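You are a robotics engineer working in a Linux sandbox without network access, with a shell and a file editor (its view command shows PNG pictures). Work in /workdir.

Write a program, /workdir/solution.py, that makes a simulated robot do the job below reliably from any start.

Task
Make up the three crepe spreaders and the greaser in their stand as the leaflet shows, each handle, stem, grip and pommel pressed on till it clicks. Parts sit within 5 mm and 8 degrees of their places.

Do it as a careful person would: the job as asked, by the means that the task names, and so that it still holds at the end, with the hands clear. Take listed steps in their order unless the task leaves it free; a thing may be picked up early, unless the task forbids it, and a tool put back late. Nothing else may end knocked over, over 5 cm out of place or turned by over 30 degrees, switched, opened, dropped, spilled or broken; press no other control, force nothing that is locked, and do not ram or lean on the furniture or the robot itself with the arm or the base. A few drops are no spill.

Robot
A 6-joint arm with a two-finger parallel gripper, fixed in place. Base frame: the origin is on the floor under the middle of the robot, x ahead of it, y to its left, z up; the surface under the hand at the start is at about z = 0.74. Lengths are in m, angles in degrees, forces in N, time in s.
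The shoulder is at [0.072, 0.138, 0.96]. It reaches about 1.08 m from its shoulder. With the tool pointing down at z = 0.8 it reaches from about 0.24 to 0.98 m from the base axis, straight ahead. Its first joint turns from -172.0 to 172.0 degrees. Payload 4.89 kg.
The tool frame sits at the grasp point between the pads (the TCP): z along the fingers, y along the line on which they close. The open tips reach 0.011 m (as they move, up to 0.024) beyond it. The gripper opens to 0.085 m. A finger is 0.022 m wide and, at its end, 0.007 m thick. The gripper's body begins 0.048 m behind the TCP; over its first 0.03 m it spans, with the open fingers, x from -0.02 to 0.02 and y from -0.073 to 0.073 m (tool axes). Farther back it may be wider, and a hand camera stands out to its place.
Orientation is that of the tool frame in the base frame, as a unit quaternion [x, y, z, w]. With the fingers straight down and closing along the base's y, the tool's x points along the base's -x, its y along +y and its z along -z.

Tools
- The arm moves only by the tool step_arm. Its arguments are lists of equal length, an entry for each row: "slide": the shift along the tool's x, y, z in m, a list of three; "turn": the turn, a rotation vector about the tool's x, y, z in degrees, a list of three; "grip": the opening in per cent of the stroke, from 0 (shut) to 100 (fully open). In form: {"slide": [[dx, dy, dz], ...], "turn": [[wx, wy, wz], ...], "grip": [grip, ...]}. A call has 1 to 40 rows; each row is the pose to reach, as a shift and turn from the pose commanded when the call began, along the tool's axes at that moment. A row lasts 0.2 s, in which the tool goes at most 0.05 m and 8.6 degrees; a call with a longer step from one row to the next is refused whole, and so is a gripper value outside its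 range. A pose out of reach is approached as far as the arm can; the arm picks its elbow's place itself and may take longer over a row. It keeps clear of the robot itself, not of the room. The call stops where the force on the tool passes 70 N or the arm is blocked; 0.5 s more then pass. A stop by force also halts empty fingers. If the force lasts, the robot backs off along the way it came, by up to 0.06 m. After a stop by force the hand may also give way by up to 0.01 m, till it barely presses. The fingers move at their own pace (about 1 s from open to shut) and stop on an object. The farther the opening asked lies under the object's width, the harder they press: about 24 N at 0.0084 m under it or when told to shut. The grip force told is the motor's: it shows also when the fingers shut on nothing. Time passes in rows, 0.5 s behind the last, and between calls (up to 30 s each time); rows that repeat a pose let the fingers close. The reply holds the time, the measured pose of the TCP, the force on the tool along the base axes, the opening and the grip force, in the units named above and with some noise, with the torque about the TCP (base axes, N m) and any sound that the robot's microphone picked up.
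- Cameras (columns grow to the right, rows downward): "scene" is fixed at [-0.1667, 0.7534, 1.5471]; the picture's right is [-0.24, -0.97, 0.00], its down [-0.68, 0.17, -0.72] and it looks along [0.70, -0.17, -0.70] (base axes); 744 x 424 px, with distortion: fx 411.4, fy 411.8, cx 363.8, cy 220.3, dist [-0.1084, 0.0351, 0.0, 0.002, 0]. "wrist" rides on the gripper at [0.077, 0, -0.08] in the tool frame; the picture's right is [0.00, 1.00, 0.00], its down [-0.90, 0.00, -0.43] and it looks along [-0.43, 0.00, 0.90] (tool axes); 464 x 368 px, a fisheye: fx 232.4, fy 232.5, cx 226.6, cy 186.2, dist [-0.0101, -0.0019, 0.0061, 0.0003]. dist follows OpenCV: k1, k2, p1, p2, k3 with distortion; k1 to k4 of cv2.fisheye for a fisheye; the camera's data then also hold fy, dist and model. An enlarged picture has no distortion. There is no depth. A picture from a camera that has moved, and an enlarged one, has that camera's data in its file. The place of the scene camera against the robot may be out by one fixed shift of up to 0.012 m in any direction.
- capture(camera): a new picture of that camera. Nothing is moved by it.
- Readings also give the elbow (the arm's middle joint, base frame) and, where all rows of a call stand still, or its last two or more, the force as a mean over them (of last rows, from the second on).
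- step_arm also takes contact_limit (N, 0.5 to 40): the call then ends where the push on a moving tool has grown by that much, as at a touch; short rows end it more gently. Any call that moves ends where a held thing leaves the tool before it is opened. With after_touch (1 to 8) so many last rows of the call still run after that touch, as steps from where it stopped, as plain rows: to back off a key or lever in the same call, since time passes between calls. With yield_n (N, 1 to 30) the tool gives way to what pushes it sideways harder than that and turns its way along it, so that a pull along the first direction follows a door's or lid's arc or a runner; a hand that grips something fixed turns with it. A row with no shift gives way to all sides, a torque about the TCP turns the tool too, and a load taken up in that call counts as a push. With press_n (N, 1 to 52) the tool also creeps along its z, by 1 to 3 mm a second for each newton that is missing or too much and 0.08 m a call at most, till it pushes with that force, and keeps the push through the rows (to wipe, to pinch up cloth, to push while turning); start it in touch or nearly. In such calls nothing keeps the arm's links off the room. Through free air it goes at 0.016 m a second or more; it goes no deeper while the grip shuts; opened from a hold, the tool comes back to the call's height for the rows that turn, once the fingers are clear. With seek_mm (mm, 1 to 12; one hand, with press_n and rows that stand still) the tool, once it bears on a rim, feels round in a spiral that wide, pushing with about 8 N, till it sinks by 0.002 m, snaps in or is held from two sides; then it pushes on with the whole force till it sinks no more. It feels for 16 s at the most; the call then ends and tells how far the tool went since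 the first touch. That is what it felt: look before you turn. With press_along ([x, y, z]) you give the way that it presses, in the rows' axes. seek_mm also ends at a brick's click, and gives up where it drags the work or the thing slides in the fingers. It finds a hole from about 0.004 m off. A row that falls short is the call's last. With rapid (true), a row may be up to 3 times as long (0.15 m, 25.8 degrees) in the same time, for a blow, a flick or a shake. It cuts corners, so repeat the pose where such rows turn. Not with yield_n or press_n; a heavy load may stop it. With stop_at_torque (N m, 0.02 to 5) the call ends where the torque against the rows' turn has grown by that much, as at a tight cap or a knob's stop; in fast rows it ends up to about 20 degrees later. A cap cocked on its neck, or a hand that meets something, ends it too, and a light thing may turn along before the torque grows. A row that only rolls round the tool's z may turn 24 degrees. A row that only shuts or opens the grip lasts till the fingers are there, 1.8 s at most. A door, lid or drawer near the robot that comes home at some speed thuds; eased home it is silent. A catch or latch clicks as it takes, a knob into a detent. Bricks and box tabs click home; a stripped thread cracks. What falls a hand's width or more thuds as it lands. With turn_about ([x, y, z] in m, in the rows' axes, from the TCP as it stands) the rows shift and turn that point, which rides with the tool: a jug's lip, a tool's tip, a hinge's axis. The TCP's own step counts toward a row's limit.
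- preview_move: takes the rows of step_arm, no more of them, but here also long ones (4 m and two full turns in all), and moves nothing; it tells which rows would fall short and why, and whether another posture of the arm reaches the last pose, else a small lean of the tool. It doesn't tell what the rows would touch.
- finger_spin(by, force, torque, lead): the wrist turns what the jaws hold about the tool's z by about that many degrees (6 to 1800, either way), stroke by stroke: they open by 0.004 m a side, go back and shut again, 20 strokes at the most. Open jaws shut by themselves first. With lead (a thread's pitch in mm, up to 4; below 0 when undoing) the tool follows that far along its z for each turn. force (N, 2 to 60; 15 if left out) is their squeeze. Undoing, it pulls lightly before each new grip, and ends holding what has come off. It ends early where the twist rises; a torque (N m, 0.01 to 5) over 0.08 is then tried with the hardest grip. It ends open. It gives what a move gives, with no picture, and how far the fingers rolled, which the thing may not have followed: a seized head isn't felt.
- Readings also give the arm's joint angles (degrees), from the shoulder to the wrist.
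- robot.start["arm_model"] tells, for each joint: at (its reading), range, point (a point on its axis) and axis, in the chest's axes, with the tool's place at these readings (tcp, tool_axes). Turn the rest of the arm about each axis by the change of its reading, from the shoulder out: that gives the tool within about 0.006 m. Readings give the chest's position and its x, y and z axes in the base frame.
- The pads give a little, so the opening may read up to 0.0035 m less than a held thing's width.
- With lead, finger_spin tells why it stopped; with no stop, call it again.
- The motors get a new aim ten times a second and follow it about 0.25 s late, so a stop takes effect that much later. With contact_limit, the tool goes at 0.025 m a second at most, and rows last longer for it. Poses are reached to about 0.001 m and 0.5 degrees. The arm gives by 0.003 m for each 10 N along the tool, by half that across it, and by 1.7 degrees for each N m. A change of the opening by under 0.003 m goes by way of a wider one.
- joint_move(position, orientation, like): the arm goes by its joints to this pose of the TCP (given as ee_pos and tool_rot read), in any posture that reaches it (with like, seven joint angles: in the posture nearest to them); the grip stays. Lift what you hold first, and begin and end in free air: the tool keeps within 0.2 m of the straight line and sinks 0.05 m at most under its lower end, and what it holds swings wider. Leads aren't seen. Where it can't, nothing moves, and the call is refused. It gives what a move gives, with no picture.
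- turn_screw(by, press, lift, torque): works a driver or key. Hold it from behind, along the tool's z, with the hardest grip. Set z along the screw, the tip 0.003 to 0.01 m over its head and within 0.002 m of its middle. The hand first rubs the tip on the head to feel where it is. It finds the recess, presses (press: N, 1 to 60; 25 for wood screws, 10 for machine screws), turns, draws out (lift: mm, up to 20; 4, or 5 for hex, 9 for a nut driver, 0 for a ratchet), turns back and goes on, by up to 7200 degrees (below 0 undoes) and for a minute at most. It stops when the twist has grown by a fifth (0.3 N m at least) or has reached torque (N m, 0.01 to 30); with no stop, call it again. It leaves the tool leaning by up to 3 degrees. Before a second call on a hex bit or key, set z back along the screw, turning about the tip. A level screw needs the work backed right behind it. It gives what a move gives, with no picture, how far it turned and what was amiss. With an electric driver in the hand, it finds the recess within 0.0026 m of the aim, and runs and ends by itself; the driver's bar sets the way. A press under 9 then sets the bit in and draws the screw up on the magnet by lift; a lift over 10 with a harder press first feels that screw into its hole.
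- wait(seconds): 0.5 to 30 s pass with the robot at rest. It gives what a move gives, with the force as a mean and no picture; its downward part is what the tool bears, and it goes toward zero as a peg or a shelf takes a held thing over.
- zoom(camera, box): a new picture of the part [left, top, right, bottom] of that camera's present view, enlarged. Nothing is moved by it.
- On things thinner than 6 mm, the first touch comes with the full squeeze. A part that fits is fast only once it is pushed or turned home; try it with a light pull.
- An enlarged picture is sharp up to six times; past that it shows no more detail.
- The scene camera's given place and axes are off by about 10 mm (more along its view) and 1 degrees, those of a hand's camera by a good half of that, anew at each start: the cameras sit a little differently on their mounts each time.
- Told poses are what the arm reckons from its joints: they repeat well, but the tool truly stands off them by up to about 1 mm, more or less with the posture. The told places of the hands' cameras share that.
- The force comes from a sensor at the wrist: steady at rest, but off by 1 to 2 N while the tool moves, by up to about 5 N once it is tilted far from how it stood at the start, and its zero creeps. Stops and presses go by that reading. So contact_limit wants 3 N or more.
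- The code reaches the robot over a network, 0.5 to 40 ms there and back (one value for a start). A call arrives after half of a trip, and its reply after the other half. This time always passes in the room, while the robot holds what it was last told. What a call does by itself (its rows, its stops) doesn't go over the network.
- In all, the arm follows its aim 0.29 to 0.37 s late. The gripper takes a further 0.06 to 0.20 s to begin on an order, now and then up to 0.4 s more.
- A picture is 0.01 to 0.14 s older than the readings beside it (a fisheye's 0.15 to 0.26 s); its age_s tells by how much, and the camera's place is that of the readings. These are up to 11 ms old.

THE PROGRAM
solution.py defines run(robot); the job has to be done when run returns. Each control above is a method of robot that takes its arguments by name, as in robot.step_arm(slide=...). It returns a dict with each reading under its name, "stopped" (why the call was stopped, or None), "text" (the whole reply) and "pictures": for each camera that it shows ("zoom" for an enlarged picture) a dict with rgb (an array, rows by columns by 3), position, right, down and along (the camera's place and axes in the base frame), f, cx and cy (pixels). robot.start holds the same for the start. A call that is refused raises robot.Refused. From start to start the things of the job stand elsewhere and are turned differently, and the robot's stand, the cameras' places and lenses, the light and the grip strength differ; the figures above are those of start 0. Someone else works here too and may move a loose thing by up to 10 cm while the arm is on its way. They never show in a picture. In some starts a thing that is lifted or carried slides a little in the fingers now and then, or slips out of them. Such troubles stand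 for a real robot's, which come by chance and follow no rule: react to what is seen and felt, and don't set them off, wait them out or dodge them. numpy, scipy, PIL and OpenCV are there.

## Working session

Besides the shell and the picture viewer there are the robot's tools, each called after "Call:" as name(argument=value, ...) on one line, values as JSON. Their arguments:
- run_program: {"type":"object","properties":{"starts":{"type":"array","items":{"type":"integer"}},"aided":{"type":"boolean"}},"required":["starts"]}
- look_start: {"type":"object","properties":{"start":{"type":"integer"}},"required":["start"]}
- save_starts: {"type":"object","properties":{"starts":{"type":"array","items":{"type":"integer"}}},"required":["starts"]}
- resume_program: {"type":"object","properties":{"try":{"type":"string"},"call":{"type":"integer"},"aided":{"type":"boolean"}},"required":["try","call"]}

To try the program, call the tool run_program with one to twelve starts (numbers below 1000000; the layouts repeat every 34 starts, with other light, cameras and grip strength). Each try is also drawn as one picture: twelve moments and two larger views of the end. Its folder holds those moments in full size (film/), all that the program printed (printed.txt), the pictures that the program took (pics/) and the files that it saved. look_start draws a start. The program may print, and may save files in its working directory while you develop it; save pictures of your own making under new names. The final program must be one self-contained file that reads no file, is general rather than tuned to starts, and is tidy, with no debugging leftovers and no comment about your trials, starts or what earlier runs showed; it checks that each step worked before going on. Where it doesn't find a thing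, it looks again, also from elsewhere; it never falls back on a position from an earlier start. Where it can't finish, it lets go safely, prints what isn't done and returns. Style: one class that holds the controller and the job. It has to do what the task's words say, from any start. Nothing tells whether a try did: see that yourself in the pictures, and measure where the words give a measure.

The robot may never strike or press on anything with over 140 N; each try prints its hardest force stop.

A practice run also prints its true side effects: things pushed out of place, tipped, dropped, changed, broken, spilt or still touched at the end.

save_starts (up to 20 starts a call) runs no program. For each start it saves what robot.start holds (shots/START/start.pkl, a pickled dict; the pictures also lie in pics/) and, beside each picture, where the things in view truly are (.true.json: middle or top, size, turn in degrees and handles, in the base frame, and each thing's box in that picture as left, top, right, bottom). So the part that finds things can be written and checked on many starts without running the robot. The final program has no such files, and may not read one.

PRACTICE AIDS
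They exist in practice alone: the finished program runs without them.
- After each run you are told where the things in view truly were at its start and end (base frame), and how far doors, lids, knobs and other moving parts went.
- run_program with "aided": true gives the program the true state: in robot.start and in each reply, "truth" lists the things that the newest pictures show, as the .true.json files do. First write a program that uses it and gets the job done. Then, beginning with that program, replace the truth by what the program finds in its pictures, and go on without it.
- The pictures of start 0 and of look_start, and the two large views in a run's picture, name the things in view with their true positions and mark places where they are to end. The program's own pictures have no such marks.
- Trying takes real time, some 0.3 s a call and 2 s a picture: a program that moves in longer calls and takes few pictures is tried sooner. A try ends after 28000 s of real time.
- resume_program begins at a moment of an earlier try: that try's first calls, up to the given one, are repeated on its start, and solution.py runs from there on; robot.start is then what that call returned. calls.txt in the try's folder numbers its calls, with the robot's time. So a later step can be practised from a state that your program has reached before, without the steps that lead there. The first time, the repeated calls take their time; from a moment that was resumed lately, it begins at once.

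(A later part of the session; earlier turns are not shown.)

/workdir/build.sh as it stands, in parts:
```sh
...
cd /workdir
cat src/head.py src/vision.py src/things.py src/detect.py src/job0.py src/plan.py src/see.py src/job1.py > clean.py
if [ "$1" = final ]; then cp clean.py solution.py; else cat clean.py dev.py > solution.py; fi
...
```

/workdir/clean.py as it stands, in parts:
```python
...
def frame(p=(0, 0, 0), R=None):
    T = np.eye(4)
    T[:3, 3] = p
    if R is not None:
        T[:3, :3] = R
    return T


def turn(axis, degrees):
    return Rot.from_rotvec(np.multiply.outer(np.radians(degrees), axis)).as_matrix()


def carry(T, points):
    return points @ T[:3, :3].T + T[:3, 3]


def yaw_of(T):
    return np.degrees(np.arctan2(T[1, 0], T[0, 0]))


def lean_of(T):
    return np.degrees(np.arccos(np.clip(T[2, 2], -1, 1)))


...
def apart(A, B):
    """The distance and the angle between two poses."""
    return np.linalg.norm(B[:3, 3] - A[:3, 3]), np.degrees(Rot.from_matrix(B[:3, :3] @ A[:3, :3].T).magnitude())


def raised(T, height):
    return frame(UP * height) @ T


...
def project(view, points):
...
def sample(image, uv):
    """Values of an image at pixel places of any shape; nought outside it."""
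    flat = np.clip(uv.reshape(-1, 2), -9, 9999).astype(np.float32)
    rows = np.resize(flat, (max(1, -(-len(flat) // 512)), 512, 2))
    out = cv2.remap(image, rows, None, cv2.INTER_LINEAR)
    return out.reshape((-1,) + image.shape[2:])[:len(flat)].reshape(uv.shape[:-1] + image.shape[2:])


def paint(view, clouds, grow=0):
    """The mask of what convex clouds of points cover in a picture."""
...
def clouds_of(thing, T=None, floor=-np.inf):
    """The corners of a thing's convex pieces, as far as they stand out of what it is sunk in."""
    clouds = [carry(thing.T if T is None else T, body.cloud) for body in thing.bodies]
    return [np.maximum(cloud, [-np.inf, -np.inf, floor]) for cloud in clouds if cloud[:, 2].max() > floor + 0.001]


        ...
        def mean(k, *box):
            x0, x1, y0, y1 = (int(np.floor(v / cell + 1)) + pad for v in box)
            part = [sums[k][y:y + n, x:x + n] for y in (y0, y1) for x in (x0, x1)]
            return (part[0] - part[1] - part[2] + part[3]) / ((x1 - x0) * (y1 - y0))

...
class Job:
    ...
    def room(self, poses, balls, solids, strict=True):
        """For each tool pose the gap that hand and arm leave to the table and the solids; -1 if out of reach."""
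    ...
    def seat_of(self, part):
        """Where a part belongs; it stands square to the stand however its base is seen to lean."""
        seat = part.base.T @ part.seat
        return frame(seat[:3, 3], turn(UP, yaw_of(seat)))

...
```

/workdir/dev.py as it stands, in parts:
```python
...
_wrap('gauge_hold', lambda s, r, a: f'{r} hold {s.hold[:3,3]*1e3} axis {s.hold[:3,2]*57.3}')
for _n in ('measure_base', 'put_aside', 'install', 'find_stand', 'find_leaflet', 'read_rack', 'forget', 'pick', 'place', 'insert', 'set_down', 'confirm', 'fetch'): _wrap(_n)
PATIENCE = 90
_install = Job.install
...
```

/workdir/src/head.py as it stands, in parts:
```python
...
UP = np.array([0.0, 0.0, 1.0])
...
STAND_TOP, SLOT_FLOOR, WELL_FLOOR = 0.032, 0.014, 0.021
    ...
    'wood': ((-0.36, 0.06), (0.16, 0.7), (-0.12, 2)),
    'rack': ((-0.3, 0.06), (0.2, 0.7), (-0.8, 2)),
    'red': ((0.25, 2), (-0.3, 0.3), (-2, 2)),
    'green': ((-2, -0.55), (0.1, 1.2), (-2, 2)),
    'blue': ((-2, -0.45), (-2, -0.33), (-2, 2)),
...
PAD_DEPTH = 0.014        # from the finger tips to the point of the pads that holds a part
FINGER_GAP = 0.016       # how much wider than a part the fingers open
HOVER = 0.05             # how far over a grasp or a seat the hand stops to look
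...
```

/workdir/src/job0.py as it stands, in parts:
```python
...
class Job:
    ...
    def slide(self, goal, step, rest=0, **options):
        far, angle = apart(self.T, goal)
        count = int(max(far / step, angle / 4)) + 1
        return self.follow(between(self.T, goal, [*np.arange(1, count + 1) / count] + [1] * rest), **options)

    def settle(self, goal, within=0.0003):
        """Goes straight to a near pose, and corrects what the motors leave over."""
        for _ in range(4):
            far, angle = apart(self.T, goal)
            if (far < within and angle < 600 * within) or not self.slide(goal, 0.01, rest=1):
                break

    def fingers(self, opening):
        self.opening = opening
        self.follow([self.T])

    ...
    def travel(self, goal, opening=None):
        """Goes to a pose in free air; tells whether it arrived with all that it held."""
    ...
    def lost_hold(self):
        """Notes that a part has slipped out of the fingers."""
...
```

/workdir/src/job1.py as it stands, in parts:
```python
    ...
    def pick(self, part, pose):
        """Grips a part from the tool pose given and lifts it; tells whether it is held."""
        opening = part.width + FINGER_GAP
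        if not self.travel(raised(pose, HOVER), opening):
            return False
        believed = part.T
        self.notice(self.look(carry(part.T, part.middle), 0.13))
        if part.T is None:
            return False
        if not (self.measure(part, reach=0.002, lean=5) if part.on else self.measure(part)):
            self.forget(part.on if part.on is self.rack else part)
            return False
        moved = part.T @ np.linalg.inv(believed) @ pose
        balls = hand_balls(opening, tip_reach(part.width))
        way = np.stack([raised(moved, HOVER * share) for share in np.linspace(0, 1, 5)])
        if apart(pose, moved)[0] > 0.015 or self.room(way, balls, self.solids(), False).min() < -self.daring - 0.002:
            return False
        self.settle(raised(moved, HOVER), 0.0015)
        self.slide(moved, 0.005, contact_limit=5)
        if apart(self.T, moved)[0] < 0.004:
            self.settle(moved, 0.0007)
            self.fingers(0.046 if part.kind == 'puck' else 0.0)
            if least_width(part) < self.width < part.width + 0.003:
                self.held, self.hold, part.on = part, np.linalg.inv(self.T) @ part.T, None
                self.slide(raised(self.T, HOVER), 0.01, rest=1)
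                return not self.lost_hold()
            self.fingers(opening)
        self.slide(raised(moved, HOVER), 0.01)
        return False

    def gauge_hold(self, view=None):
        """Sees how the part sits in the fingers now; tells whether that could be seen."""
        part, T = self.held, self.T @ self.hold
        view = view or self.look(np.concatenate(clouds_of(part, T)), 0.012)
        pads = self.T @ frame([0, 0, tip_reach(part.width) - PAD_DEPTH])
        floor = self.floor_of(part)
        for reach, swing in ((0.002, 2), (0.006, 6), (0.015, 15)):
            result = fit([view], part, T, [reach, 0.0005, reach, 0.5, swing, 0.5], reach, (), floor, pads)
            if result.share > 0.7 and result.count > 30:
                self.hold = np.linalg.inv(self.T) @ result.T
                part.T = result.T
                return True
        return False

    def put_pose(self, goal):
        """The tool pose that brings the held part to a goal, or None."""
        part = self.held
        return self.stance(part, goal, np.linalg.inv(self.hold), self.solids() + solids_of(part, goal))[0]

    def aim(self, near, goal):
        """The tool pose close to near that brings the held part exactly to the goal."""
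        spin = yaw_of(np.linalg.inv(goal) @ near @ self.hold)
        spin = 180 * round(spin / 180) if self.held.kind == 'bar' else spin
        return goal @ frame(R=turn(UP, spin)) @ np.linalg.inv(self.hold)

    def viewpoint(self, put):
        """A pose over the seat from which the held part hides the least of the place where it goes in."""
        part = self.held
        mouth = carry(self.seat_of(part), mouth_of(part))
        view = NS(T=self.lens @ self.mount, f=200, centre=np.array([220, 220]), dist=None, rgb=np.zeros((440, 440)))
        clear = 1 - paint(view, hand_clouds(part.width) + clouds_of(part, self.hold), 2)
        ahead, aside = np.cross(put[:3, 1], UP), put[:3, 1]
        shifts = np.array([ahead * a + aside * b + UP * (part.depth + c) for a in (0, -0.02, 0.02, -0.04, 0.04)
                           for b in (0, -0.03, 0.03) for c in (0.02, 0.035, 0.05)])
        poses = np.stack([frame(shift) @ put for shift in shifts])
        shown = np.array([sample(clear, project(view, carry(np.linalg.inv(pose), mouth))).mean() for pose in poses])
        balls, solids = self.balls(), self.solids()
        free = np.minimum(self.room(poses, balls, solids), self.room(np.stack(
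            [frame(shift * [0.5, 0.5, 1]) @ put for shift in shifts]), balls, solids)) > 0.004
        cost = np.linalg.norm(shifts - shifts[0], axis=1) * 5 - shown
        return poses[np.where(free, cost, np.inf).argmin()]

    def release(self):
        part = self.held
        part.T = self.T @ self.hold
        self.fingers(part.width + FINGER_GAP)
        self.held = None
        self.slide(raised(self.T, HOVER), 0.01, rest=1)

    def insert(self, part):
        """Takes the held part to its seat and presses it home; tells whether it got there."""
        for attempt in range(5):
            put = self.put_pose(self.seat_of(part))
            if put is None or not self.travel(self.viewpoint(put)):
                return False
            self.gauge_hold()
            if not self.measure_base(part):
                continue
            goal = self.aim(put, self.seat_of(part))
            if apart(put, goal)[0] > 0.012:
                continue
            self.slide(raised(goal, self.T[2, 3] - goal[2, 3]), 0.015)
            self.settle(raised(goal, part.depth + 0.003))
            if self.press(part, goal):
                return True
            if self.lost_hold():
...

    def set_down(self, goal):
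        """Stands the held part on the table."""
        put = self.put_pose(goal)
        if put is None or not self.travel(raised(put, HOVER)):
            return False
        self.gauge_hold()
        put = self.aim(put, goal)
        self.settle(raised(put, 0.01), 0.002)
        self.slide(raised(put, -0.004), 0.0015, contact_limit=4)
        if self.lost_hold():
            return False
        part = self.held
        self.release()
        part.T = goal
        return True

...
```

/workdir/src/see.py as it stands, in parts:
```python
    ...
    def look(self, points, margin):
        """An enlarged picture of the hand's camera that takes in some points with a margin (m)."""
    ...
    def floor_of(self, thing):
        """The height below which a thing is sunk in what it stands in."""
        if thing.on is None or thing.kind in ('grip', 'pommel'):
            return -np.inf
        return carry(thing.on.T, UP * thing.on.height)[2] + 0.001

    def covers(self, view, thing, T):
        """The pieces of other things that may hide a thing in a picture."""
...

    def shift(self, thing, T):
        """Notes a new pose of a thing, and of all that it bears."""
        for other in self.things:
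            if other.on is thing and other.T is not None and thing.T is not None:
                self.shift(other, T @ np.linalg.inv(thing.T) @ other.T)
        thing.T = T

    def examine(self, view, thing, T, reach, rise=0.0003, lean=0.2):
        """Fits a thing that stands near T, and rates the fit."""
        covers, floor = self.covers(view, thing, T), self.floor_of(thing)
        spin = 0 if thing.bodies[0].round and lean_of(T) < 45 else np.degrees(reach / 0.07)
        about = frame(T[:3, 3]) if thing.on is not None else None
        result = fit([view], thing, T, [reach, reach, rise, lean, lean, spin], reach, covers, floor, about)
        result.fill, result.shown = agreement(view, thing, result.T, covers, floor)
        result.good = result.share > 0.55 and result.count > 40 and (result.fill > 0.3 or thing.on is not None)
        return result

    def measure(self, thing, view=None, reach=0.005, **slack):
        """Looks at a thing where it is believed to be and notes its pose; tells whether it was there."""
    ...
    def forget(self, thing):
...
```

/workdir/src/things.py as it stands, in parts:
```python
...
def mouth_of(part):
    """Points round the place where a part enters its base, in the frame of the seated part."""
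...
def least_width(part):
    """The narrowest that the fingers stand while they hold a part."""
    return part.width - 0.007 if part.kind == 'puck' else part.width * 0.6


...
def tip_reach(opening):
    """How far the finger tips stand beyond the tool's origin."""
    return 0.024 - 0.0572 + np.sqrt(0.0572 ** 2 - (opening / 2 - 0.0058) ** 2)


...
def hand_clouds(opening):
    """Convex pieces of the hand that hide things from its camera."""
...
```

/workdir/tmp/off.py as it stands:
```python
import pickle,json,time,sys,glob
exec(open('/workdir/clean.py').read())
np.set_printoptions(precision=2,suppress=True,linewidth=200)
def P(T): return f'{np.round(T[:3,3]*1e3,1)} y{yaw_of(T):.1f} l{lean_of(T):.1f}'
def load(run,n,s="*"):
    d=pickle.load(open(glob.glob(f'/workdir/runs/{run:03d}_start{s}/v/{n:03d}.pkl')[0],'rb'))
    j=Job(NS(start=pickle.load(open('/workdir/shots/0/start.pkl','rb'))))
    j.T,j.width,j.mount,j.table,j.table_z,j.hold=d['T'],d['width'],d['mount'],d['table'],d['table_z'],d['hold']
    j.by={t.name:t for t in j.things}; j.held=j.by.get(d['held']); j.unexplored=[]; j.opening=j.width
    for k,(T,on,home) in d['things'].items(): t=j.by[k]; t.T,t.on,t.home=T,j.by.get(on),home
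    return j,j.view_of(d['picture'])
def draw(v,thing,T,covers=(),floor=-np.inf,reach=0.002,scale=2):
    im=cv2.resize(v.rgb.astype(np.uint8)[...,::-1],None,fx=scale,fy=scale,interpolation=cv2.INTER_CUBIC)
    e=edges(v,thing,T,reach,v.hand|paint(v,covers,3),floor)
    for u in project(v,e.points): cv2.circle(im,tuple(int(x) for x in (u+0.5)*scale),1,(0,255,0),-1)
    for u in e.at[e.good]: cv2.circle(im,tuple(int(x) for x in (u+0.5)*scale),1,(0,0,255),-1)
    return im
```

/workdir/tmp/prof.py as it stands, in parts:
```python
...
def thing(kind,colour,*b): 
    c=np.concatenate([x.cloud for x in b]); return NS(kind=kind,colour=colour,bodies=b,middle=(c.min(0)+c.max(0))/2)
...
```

```bash
cd /workdir && python - <<'E'
import re
def sub(f,a,b,n=1):
    s=open(f).read(); assert a in s,(f,a); open(f,'w').write(s.replace(a,b,n))
sub('src/head.py',"""    'rack': ((-0.3, 0.06), (0.2, 0.7), (-0.8, 2)),
""","""    'rack': ((-0.3, 0.06), (0.2, 0.7), (-0.8, 2)),
    'shaded wood': ((-0.36, 0.06), (0.17, 0.7), (-1.4, 2)),
""")
sub('src/things.py',"return part.width - 0.007 if part.kind == 'puck' else part.width * 0.6","return part.width * 0.6")
sub('src/see.py','''    def shift(self, thing, T):''','''    def blends(self, thing):
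        """The pieces of other things against which a wooden part's edges cannot be told."""
        if thing.colour != 'wood' or not (thing is self.held or (thing.kind == 'handle' and thing.on is thing.base)):
            return []
        return [cloud for other in self.things if other.colour in ('wood', 'rack') and other.T is not None
                and other is not thing for cloud in clouds_of(other, floor=self.floor_of(other))]

    def shift(self, thing, T):''')
sub('src/see.py',"covers, floor = self.covers(view, thing, T), self.floor_of(thing)\n        spin","covers, floor = self.covers(view, thing, T) + self.blends(thing), self.floor_of(thing)\n        spin")
s=open('src/job1.py').read()
a=s.index('    def gauge_hold'); b=s.index('    def put_pose')
s=s[:a]+'''    def gauge_hold(self):
        """Sees how the part sits in the fingers now; tells whether that could be seen."""
        part, T = self.held, self.T @ self.hold
        view = self.look(np.concatenate(clouds_of(part, T)), 0.015)
        pads = self.T @ frame([0, 0, tip_reach(part.width) - PAD_DEPTH])
        model = NS(**{**vars(part), 'colour': 'shaded wood'}) if part.kind == 'handle' else part
        best = (0.0, None)
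        for rank, (reach, swing, drop) in enumerate(((0.002, 1, 0), (0.005, 4, 0), (0.005, 4, 0.008), (0.005, 4, -0.008),
                                                     (0.012, 12, 0), (0.006, 6, 0.016), (0.006, 6, -0.016))):
            result = fit([view], model, raised(T, -drop), [reach, 0.0005, reach, 0.5, swing, 0.5], reach,
                         self.blends(part), about=pads)
            if result.count > 30 and result.share - 0.012 * rank > best[0]:
                best = (result.share - 0.012 * rank, result.T)
            if best[0] > 0.92:
                break
        if best[0] < 0.72:
            return False
        self.hold, part.T = np.linalg.inv(self.T) @ best[1], best[1]
        return True

'''+s[b:]
a=s.index('    def viewpoint'); b=s.index('    def set_down')
s=s[:a]+'''    def viewpoint(self, put):
        """A pose over the seat from which both the held part and the place where it goes in show well."""
        part = self.held
        mouth = carry(self.seat_of(part), mouth_of(part))
        lens = self.lens @ self.mount
        view = NS(T=lens, f=200, centre=np.array([220, 220]), dist=None, rgb=np.zeros((440, 440)))
        clear = 1 - paint(view, hand_clouds(part.width) + clouds_of(part, self.hold), 2)
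        foot = project(view, carry(self.hold, UP * [[0], [0.01], [0.03]]))
        ahead, aside = np.cross(put[:3, 1], UP), put[:3, 1]
        shifts = np.array([ahead * a + aside * b + UP * (part.depth + c) for a in (0, -0.02, 0.02, -0.04, 0.04)
                           for b in (0, -0.03, 0.03) for c in (0.02, 0.035, 0.05)])
        poses = np.stack([frame(shift) @ put for shift in shifts])
        cost = np.linalg.norm(shifts - shifts[0], axis=1) * 5
        for k, pose in enumerate(poses):
            view.T = pose @ lens
            cost[k] -= sample(clear, project(view, mouth)).mean()
            if part.kind == 'handle':
                cost[k] += sample(paint(view, self.blends(part), 9), foot).mean()
            if part.kind == 'grip':
                cost[k] += sample(paint(view, self.blends(part.base), 3), project(view, mouth)).mean()
        balls, solids = self.balls(), self.solids()
        free = np.minimum(self.room(poses, balls, solids), self.room(np.stack(
            [frame(shift * [0.5, 0.5, 1]) @ put for shift in shifts]), balls, solids)) > 0.004
        return poses[np.where(free, cost, np.inf).argmin()]

    def release(self, T):
        """Lets go of the held part, which stands at T, and lifts the hand."""
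        part = self.held
        self.fingers(part.width + FINGER_GAP)
        self.held, part.T = None, T
        self.slide(raised(self.T, HOVER), 0.01, rest=1)

    def insert(self, part):
        """Takes the held part to its seat and works it in; tells whether it is in."""
        for ahead, aside in PROBES:
            put = self.put_pose(self.seat_of(part))
            if put is None or not self.travel(self.viewpoint(put)):
                return False
            self.gauge_hold()
            self.measure_base(part)
            goal = self.aim(put, self.seat_of(part))
            if apart(put, goal)[0] > 0.012:
                continue
            goal = frame(np.cross(put[:3, 1], UP) * ahead + put[:3, 1] * aside) @ goal
            self.slide(raised(goal, self.T[2, 3] - goal[2, 3]), 0.015)
            self.settle(raised(goal, part.depth + 0.003))
            if self.press(part, goal):
                return True
            if self.lost_hold():
                return False
            self.slide(raised(goal, part.depth + 0.02), 0.005)
        return False

    def measure_base(self, part):
        """Sees where the thing is that a part goes into or onto; failing that, where the stand is."""
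        base = part.base
        mouth = carry(self.seat_of(part), mouth_of(part))
        if base.kind == 'handle':
            view = self.look(carry(base.T, UP * [[base.height], [base.height - 0.05]]), 0.02)
            seen = self.measure(base, view, 0.001, lean=1)
        elif base.kind in ('bar', 'puck'):
            seen = self.measure(base, reach=0.002, lean=0.3)
        else:
            seen = False
        return seen or self.measure(self.stand, self.look(mouth - UP * (mouth[0, 2] - self.table_z - STAND_TOP), 0.05), 0.003)

    def press(self, part, goal):
        """Lowers the held part into its seat and pushes ever harder till it clicks; tells whether it has gone in."""
        clicks = self.clicks
        for force in (4, 9, 22) if part.clicks else (4, 4):
            stopped = not self.slide(raised(goal, -0.002 - force / 2500), 0.0015, contact_limit=force)
            short = self.T[2, 3] - goal[2, 3]
            part.home = self.clicks > clicks and short < 0.004
            if self.width < least_width(part):
                return False
            if part.home or (not part.clicks and short < 0.003):
                return True
            if force == 9 and not (stopped and short < part.depth - 0.004):
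                return False
        return short < part.depth / 2

    def push(self, part, force):
        """Presses on the top of a part with the shut fingers; tells whether it clicked."""
        clicks = self.clicks
        lean = np.clip(self.T[2, 0] / 0.27, -1, 1)
        tips = self.T[:3, :3] @ [-0.009 * lean, 0, tip_reach(0)]
        pose = frame(carry(part.T, UP * part.height) - tips, self.T[:3, :3])
        self.opening = 0.0
        self.slide(raised(pose, 0.03), 0.004, rest=3)
        self.settle(raised(pose, 0.014), 0.0006)
        self.slide(raised(pose, -0.003 - force / 2500), 0.0015, contact_limit=force)
        self.slide(raised(pose, 0.03), 0.01)
        return self.clicks > clicks

    def confirm(self, part):
        """Checks that a part let go in its seat is home, and pushes it home if it is not."""
        seat = self.seat_of(part)
        part.on = part.base
        if part.clicks:
            part.home = part.home or self.push(part, 28) or self.push(part, 40)
            return part.home
        for pushed in (False, True):
            if not self.measure(part, reach=0.002, rise=0.003, lean=3):
                break
            if apart(seat, part.T)[0] < 0.004 and lean_of(part.T) < 3:
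                part.T, part.home = frame([*part.T[:2, 3], seat[2, 3]], turn(UP, yaw_of(part.T))), True
                return True
            if not pushed:
                self.push(part, 6)
        self.forget(part)
        return False

'''+s[b:]
s=s.replace("self.fingers(0.046 if part.kind == 'puck' else 0.0)","self.fingers(0.0)")
s=s.replace("""        part = self.held
        self.release()
        part.T = goal
        return True""","""        self.release(goal)
        return True""")
s=s.replace("""                self.release()
                if self.confirm""","""                self.release(self.seat_of(part))
                if self.confirm""")
open('src/job1.py','w').write(s)
sub('src/head.py',"TILTS =","PROBES = ((0, 0), (0, 0), (0.003, 0), (-0.003, 0), (0, 0.0025), (0, -0.0025), (0.006, 0), (-0.006, 0))\nTILTS =")
sub('dev.py',"'confirm', 'fetch')","'confirm', 'push')")
sub('dev.py',"PATIENCE = 90","PATIENCE = 130")
E
./build.sh
cat > tmp/t1.py <<'E'
exec(open('/workdir/tmp/off.py').read())
for s in (0,2,3):
  first={}
  for f in sorted(glob.glob(f'runs/010_start{s}/v/*.pkl')):
    n=int(f[-7:-4]); d=pickle.load(open(f,'rb'))
    if not d['held']: continue
    j,v=load(10,n,s); t=j.held
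    if t.name not in first: first[t.name]=(j.hold,v.f)
    if abs(v.f/first[t.name][1]-1)>0.08 or 'bar' in t.name: continue
    j.hold=first[t.name][0]; j.look=lambda *a:v
    log=[]; f0=fit
    def fit(*a,**k):
        r=f0(*a,**k); log.append(f'{r.share:.2f}/{r.count}'); return r
    ok=j.gauge_hold(); fit=f0
    D=np.linalg.inv(first[t.name][0])@j.hold
    print(s,n,t.name,ok,(j.hold[:3,3]-first[t.name][0][:3,3])*1e3,f'{lean_of(D):.1f}',*log)
E
python tmp/t1.py
```

```text
1491 solution.py
0 52 long handle True [ 0.77 -0.24 -0.26] 0.1 1.00/79
0 53 long handle True [-0.53 -0.38 -0.56] 0.5 1.00/128
0 54 long handle True [-0.53 -0.34 -0.44] 0.5 1.00/96
0 58 medium handle True [ 0.51 -0.3  -0.57] 0.1 1.00/72
0 59 medium handle True [-1.08 -0.35 -0.58] 0.6 1.00/80
0 60 medium handle True [-1.08 -0.38 -0.63] 0.5 1.00/54
0 64 short handle True [ 1.27 -0.39 -1.  ] 0.2 0.99/71
0 65 short handle True [-0.28 -0.43 -0.71] 0.7 1.00/87
2 49 long handle True [ 0.85 -0.68 -0.57] 0.3 1.00/88
2 50 long handle True [ 0.84 -0.79 -0.68] 0.3 1.00/84
2 51 long handle True [ 0.83 -0.76 -0.03] 0.3 0.98/44
2 63 medium handle True [ 0.71 -0.31 -0.56] 0.3 1.00/78
2 64 medium handle True [ 1.06 -0.27 -1.03] 0.2 0.98/101
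2 65 medium handle True [ 0.66 -0.18 -0.46] 0.1 0.98/62
2 69 short handle True [ 0.47 -0.03 -0.78] 0.3 0.97/72
2 70 short handle True [-0.78  0.16 -0.93] 0.7 0.98/124
2 75 blue grip True [-0.47  0.37  0.53] 0.2 0.99/105
2 76 blue grip True [-0.39  0.36  0.51] 0.1 1.00/105
2 81 green grip True [-0.56 -0.12  0.62] 0.1 0.98/114
2 82 green grip True [-0.33 -0.11  0.38] 0.2 0.99/113
2 87 red grip True [-0.48 -0.35  0.69] 0.1 0.98/113
2 88 red grip True [-0.53 -0.39  0.73] 0.1 0.98/114
3 68 long handle True [-0.03  0.75 -0.5 ] 0.2 1.00/81
3 69 long handle True [-1.02  0.85 -0.68] 0.4 1.00/124
3 70 long handle True [-1.05  0.78 -0.35] 0.4 1.00/102
3 74 medium handle True [ 0.02 -0.42 -0.7 ] 0.1 1.00/73
3 75 medium handle True [-0.85 -0.56 -0.96] 0.4 1.00/68
3 76 medium handle True [-0.97 -0.58 -0.51] 0.6 1.00/48
3 77 medium handle True [ 2.45 -0.54 -1.68] 0.8 1.00/72
3 78 medium handle True [ 2.   -0.58 -0.08] 0.3 1.00/54
3 82 short handle True [ 0.05 -0.29 -0.45] 0.1 1.00/58
3 83 short handle True [-2.15 -0.7  -0.26] 1.0 1.00/67
3 84 short handle True [-1.95 -0.69 -0.76] 0.7 1.00/44
3 88 blue grip True [-0.97 -0.84  0.18] 0.3 0.99/111
3 89 blue grip True [-0.99 -0.81 -1.74] 0.1 1.00/108
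3 94 green grip True [ 0.47 -0.54 -0.12] 0.0 1.00/138
3 95 green grip True [ 0.51 -0.52 -0.01] 0.1 1.00/138
3 100 red grip True [-0.65 -0.94  0.23] 0.3 1.00/115
3 101 red grip True [-0.59 -1.01  0.21] 0.3 1.00/114
```

Call:
run_program(starts=[0,4], aided=true)

```text
start 0: the program ran to its end; ended at 517 s after 307 calls; force stops 0; side effects: none; picture: runs/011_start0/film.png
truly, at the start (base frame, m): spreader stand middle [0.544, 0.544, 0.756], turned 69.0 degrees; short spreader bar middle [0.303, 0.715, 0.76], turned -71.0 degrees; medium spreader bar middle [0.392, 0.707, 0.76], turned 131.0 degrees; long spreader bar middle [0.305, 0.879, 0.76], turned -137.0 degrees; felt puck middle [0.953, 0.511, 0.754], turned 173.0 degrees; short spreader handle middle [0.86, 0.406, 0.81], turned -45.0 degrees; red grip middle [0.947, 0.303, 0.757], turned 115.0 degrees; medium spreader handle middle [0.778, 0.488, 0.822], turned -45.0 degrees; green grip middle [0.659, 0.216, 0.757], turned -118.0 degrees; long spreader handle middle [0.819, 0.447, 0.835], turned -45.0 degrees; blue grip middle [0.783, 0.288, 0.757], turned 156.0 degrees; greaser stem middle [0.904, 0.362, 0.797], turned -45.0 degrees; black pommel middle [0.705, 0.3, 0.756], turned 51.0 degrees
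truly, at the end (base frame, m): spreader stand middle [0.544, 0.544, 0.756], turned 69.0 degrees; short spreader bar middle [0.497, 0.441, 0.774], turned -111.0 degrees; medium spreader bar middle [0.521, 0.504, 0.774], turned 69.0 degrees; long spreader bar middle [0.546, 0.567, 0.774], turned 69.0 degrees; felt puck middle [0.573, 0.636, 0.775], turned 40.0 degrees; short spreader handle middle [0.498, 0.441, 0.842], turned -29.0 degrees; red grip middle [0.498, 0.441, 0.895], turned 170.0 degrees; medium spreader handle middle [0.521, 0.504, 0.854], turned -30.0 degrees; green grip middle [0.521, 0.504, 0.92], turned -86.0 degrees; long spreader handle middle [0.546, 0.567, 0.867], turned -30.0 degrees; blue grip middle [0.546, 0.567, 0.945], turned -180.0 degrees; greaser stem middle [0.573, 0.636, 0.81], turned -103.0 degrees; black pommel middle [0.573, 0.636, 0.848], turned 60.0 degrees
old [ 6.71 -0.41 66.07] axis [ -8.49  -0.06 -56.67] cpu0.0
[464s c277]   v90 fit greaser stem 0.93/168 [609.  643.5 839. ] y-103.3 l0.1 d[ 0.62  0.35 -0.1 ] a0.3 err[ 2.01 -1.56 -1.04]
[464s c277] gauge_hold True hold [ 6.76 -0.4  65.92] axis [ -8.42  -0.26 -56.68] cpu0.0
[464s c278]   v91 fit felt puck 1.00/137 [575.  635.5 761. ] y69.1 l0.0 d[0.78 0.01 0.37] a0.0 err[ 0.97 -0.48 -0.01]
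          fill 0.95 shown 1.00 good True
[464s c278] measure_base greaser stem True cpu0.1
[474s c284]     [573.2 637.9 838.7] y136.7 l171.7 F [0.3, -0.2, -0.7] w 0.012 stopped in row 16: the force on the tool changed by as much as was ask snap
[474s c284] press greaser stem True off [-0.06 -0.18 -0.48] cpu0.0
[474s c284] insert greaser stem True cpu0.1
[477s c286] confirm greaser stem True cpu0.0
[477s c286] install greaser stem  cpu0.6
[477s c286] survey  cpu0.0
[477s c286] plan_move black pommel cost 0.1 pick [705.3 298.8 771.4] y-165.0 l180.0 put [575.  635.5 863. ] y-155.9 l180.0 cpu0.0
[485s c289]   v93 fit black pommel 0.75/217 [706.1 299.3 739.2] y0.0 l0.0 d[ 0.76  0.52 -0.19] a0.0 err[ 1.11 -0.73 -0.62]
          fill 0.87 shown 1.00 good True
[493s c293] pick black pommel True cpu0.4
[493s c294]   v94 fit black pommel 0.95/153 [706.6 299.4 788.6] y-0.0 l0.5 d[ 0.29  0.79 -0.95] a0.5 err[ 1.5  -0.64 -2.27]
[493s c294] gauge_hold True hold [-0.16 -0.25 32.73] axis [  0.39  -0.28 -57.3 ] cpu0.0
[498s c296]   v95 fit black pommel 0.93/152 [593.1 643.3 869.2] y9.1 l0.4 d[ 0.48 -0.07  0.03] a0.1 err[ 2.03 -0.79 -1.66]
[498s c296] gauge_hold True hold [-0.24 -0.27 32.81] axis [  0.59  -0.28 -57.3 ] cpu0.0
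[498s c297]   v96 fit stand 0.85/27 [545.1 542.  739.7] y69.0 l0.1 d[ 0.03 -0.73 -0.  ] a0.1 err[ 1.11 -2.03 -0.25]
          fill 0.99 shown 0.08 good False
[498s c297]   v96 fit stand 0.85/27 [545.1 541.9 739.8] y69.0 l0.1 d[ 0.04 -0.74 -0.  ] a0.1 err[ 1.12 -2.04 -0.25]
          fill 0.99 shown 0.08 good False
[498s c297] measure_base black pommel False cpu0.1
[506s c303]     [575.3 636.  875.8] y-156.1 l179.2 F [0.6, 0.2, -0.3] w 0.0331 stopped in row 8: the force on the tool changed by as much as was aske 
[509s c304]     [574.6 636.3 862.2] y-155.6 l179.5 F [-0.3, -0.4, 7.7] w 0.0331  snap
[509s c304] press black pommel True off [-0.28  0.35 -1.59] cpu0.0
[509s c304] insert black pommel True cpu0.2
[512s c306] confirm black pommel True cpu0.0
[512s c306] install black pommel  cpu0.7
The spreaders and the greaser are made up.
[517s c307] real 633 cpu 17 views 96

start 4: the program ran to its end; ended at 514 s after 324 calls; force stops 0; side effects: none; picture: runs/011_start4/film.png
truly, at the start (base frame, m): spreader stand middle [0.615, 0.583, 0.756], turned -47.0 degrees; short spreader bar middle [0.351, 0.827, 0.76], turned -27.0 degrees; medium spreader bar middle [0.442, 0.681, 0.76], turned -51.0 degrees; long spreader bar middle [0.424, 0.775, 0.76], turned 157.0 degrees; felt puck middle [0.837, 0.637, 0.754], turned -169.0 degrees; short spreader handle middle [0.902, 0.331, 0.81], turned -30.0 degrees; red grip middle [0.53, 0.265, 0.757], turned 39.0 degrees; medium spreader handle middle [0.802, 0.389, 0.822], turned -30.0 degrees; green grip middle [0.46, 0.441, 0.757], turned -115.0 degrees; long spreader handle middle [0.852, 0.36, 0.835], turned -30.0 degrees; blue grip middle [0.58, 0.403, 0.757], turned -136.0 degrees;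 greaser stem middle [0.956, 0.3, 0.797], turned -30.0 degrees; black pommel middle [0.704, 0.358, 0.756], turned -30.0 degrees
truly, at the end (base frame, m): spreader stand middle [0.615, 0.583, 0.756], turned -47.0 degrees; short spreader bar middle [0.541, 0.668, 0.774], turned -47.0 degrees; medium spreader bar middle [0.588, 0.62, 0.774], turned -47.0 degrees; long spreader bar middle [0.634, 0.57, 0.774], turned 133.0 degrees; felt puck middle [0.685, 0.516, 0.775], turned 140.0 degrees; short spreader handle middle [0.541, 0.668, 0.842], turned -32.0 degrees; red grip middle [0.541, 0.668, 0.895], turned 111.0 degrees; medium spreader handle middle [0.588, 0.62, 0.854], turned -37.0 degrees; green grip middle [0.588, 0.62, 0.92], turned -155.0 degrees; long spreader handle middle [0.634, 0.57, 0.867], turned -9.0 degrees; blue grip middle [0.634, 0.57, 0.945], turned -130.0 degrees; greaser stem middle [0.685, 0.516, 0.81], turned 21.0 degrees; black pommel middle [0.685, 0.516, 0.848], turned -47.0 degrees
d[-0.72  0.89  9.35] a8.4 err[-0.62  0.94 -7.66]
[466s c294]   v91 fit greaser stem 0.90/163 [721.1 522.  839.4] y20.1 l0.8 d[ -0.36  -0.38 -15.62] a0.6 err[-0.26 -0.33 -0.62]
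[466s c294] gauge_hold True hold [ 6.92  0.63 65.48] axis [ -8.13  -0.12 -56.72] cpu0.2
[466s c295]   v92 fit felt puck 1.00/137 [684.8 515.9 761.5] y-47.2 l0.0 d[-0.06 -0.06  0.42] a0.0 err[-1.23 -0.14  0.49]
          fill 0.98 shown 1.00 good True
[466s c295] measure_base greaser stem True cpu0.1
[477s c301]     [684.3 513.5 838.5] y-114.3 l172.1 F [-1.2, -0.5, -0.1] w 0.0115 stopped in row 15: the force on the tool changed by as much as was ask snap
[477s c301] press greaser stem True off [ 0.09  0.07 -0.79] cpu0.0
[477s c301] insert greaser stem True cpu0.3
[480s c303] confirm greaser stem True cpu0.0
[480s c303] install greaser stem  cpu0.9
[480s c303] survey  cpu0.0
[480s c303] plan_move black pommel cost 0.1 pick [704.6 355.9 771.6] y-165.0 l180.0 put [684.8 515.9 863.5] y177.8 l180.0 cpu0.0
[484s c306]   v94 fit black pommel 0.82/220 [702.8 357.1 739.2] y-0.0 l0.1 d[-1.83  1.17 -0.35] a0.0 err[-1.22 -0.89 -0.62]
          fill 0.86 shown 1.00 good True
[492s c310] pick black pommel True cpu0.3
[492s c311]   v95 fit black pommel 0.95/150 [703.8 357.7 788.2] y0.0 l0.6 d[ 0.77  0.48 -0.5 ] a0.5 err[ 0.65 -0.31 -1.62]
[492s c311] gauge_hold True hold [-1.5   0.35 32.23] axis [  0.26   0.22 -57.3 ] cpu0.0
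[495s c313]   v96 fit black pommel 0.93/150 [704.  515.4 867.1] y-16.8 l0.1 d[ 0.06 -0.33 -0.12] a0.1 err[ 1.04 -0.57 -1.7 ]
[495s c313] gauge_hold True hold [-1.58  0.36 32.34] axis [  0.16   0.26 -57.3 ] cpu0.0
[495s c314]   v97 fit stand 0.95/21 [614.  582.5 740. ] y-47.3 l0.1 d[-0.52 -0.45  0.02] a0.1 err[-1.02 -0.52 -0.04]
          fill 0.96 shown 0.08 good False
[495s c314]   v97 fit stand 0.95/20 [613.9 582.3 740. ] y-47.2 l0.1 d[-0.63 -0.61  0.01] a0.0 err[-1.13 -0.68 -0.05]
          fill 0.96 shown 0.08 good False
[495s c314] measure_base black pommel False cpu0.1
[503s c320]     [683.9 515.1 875.2] y177.4 l179.6 F [-0.4, -0.8, -0.7] w 0.0324 stopped in row 8: the force on the tool changed by as much as was aske 
[506s c321]     [684.1 515.  861.7] y177.9 l179.8 F [0.8, -1.7, 5.9] w 0.0324  snap
[506s c321] press black pommel True off [ 0.84 -0.41 -2.14] cpu0.0
[506s c321] insert black pommel True cpu0.2
[509s c323] confirm black pommel True cpu0.0
[509s c323] install black pommel  cpu0.5
The spreaders and the greaser are made up.
[514s c324] real 645 cpu 18 views 97
```

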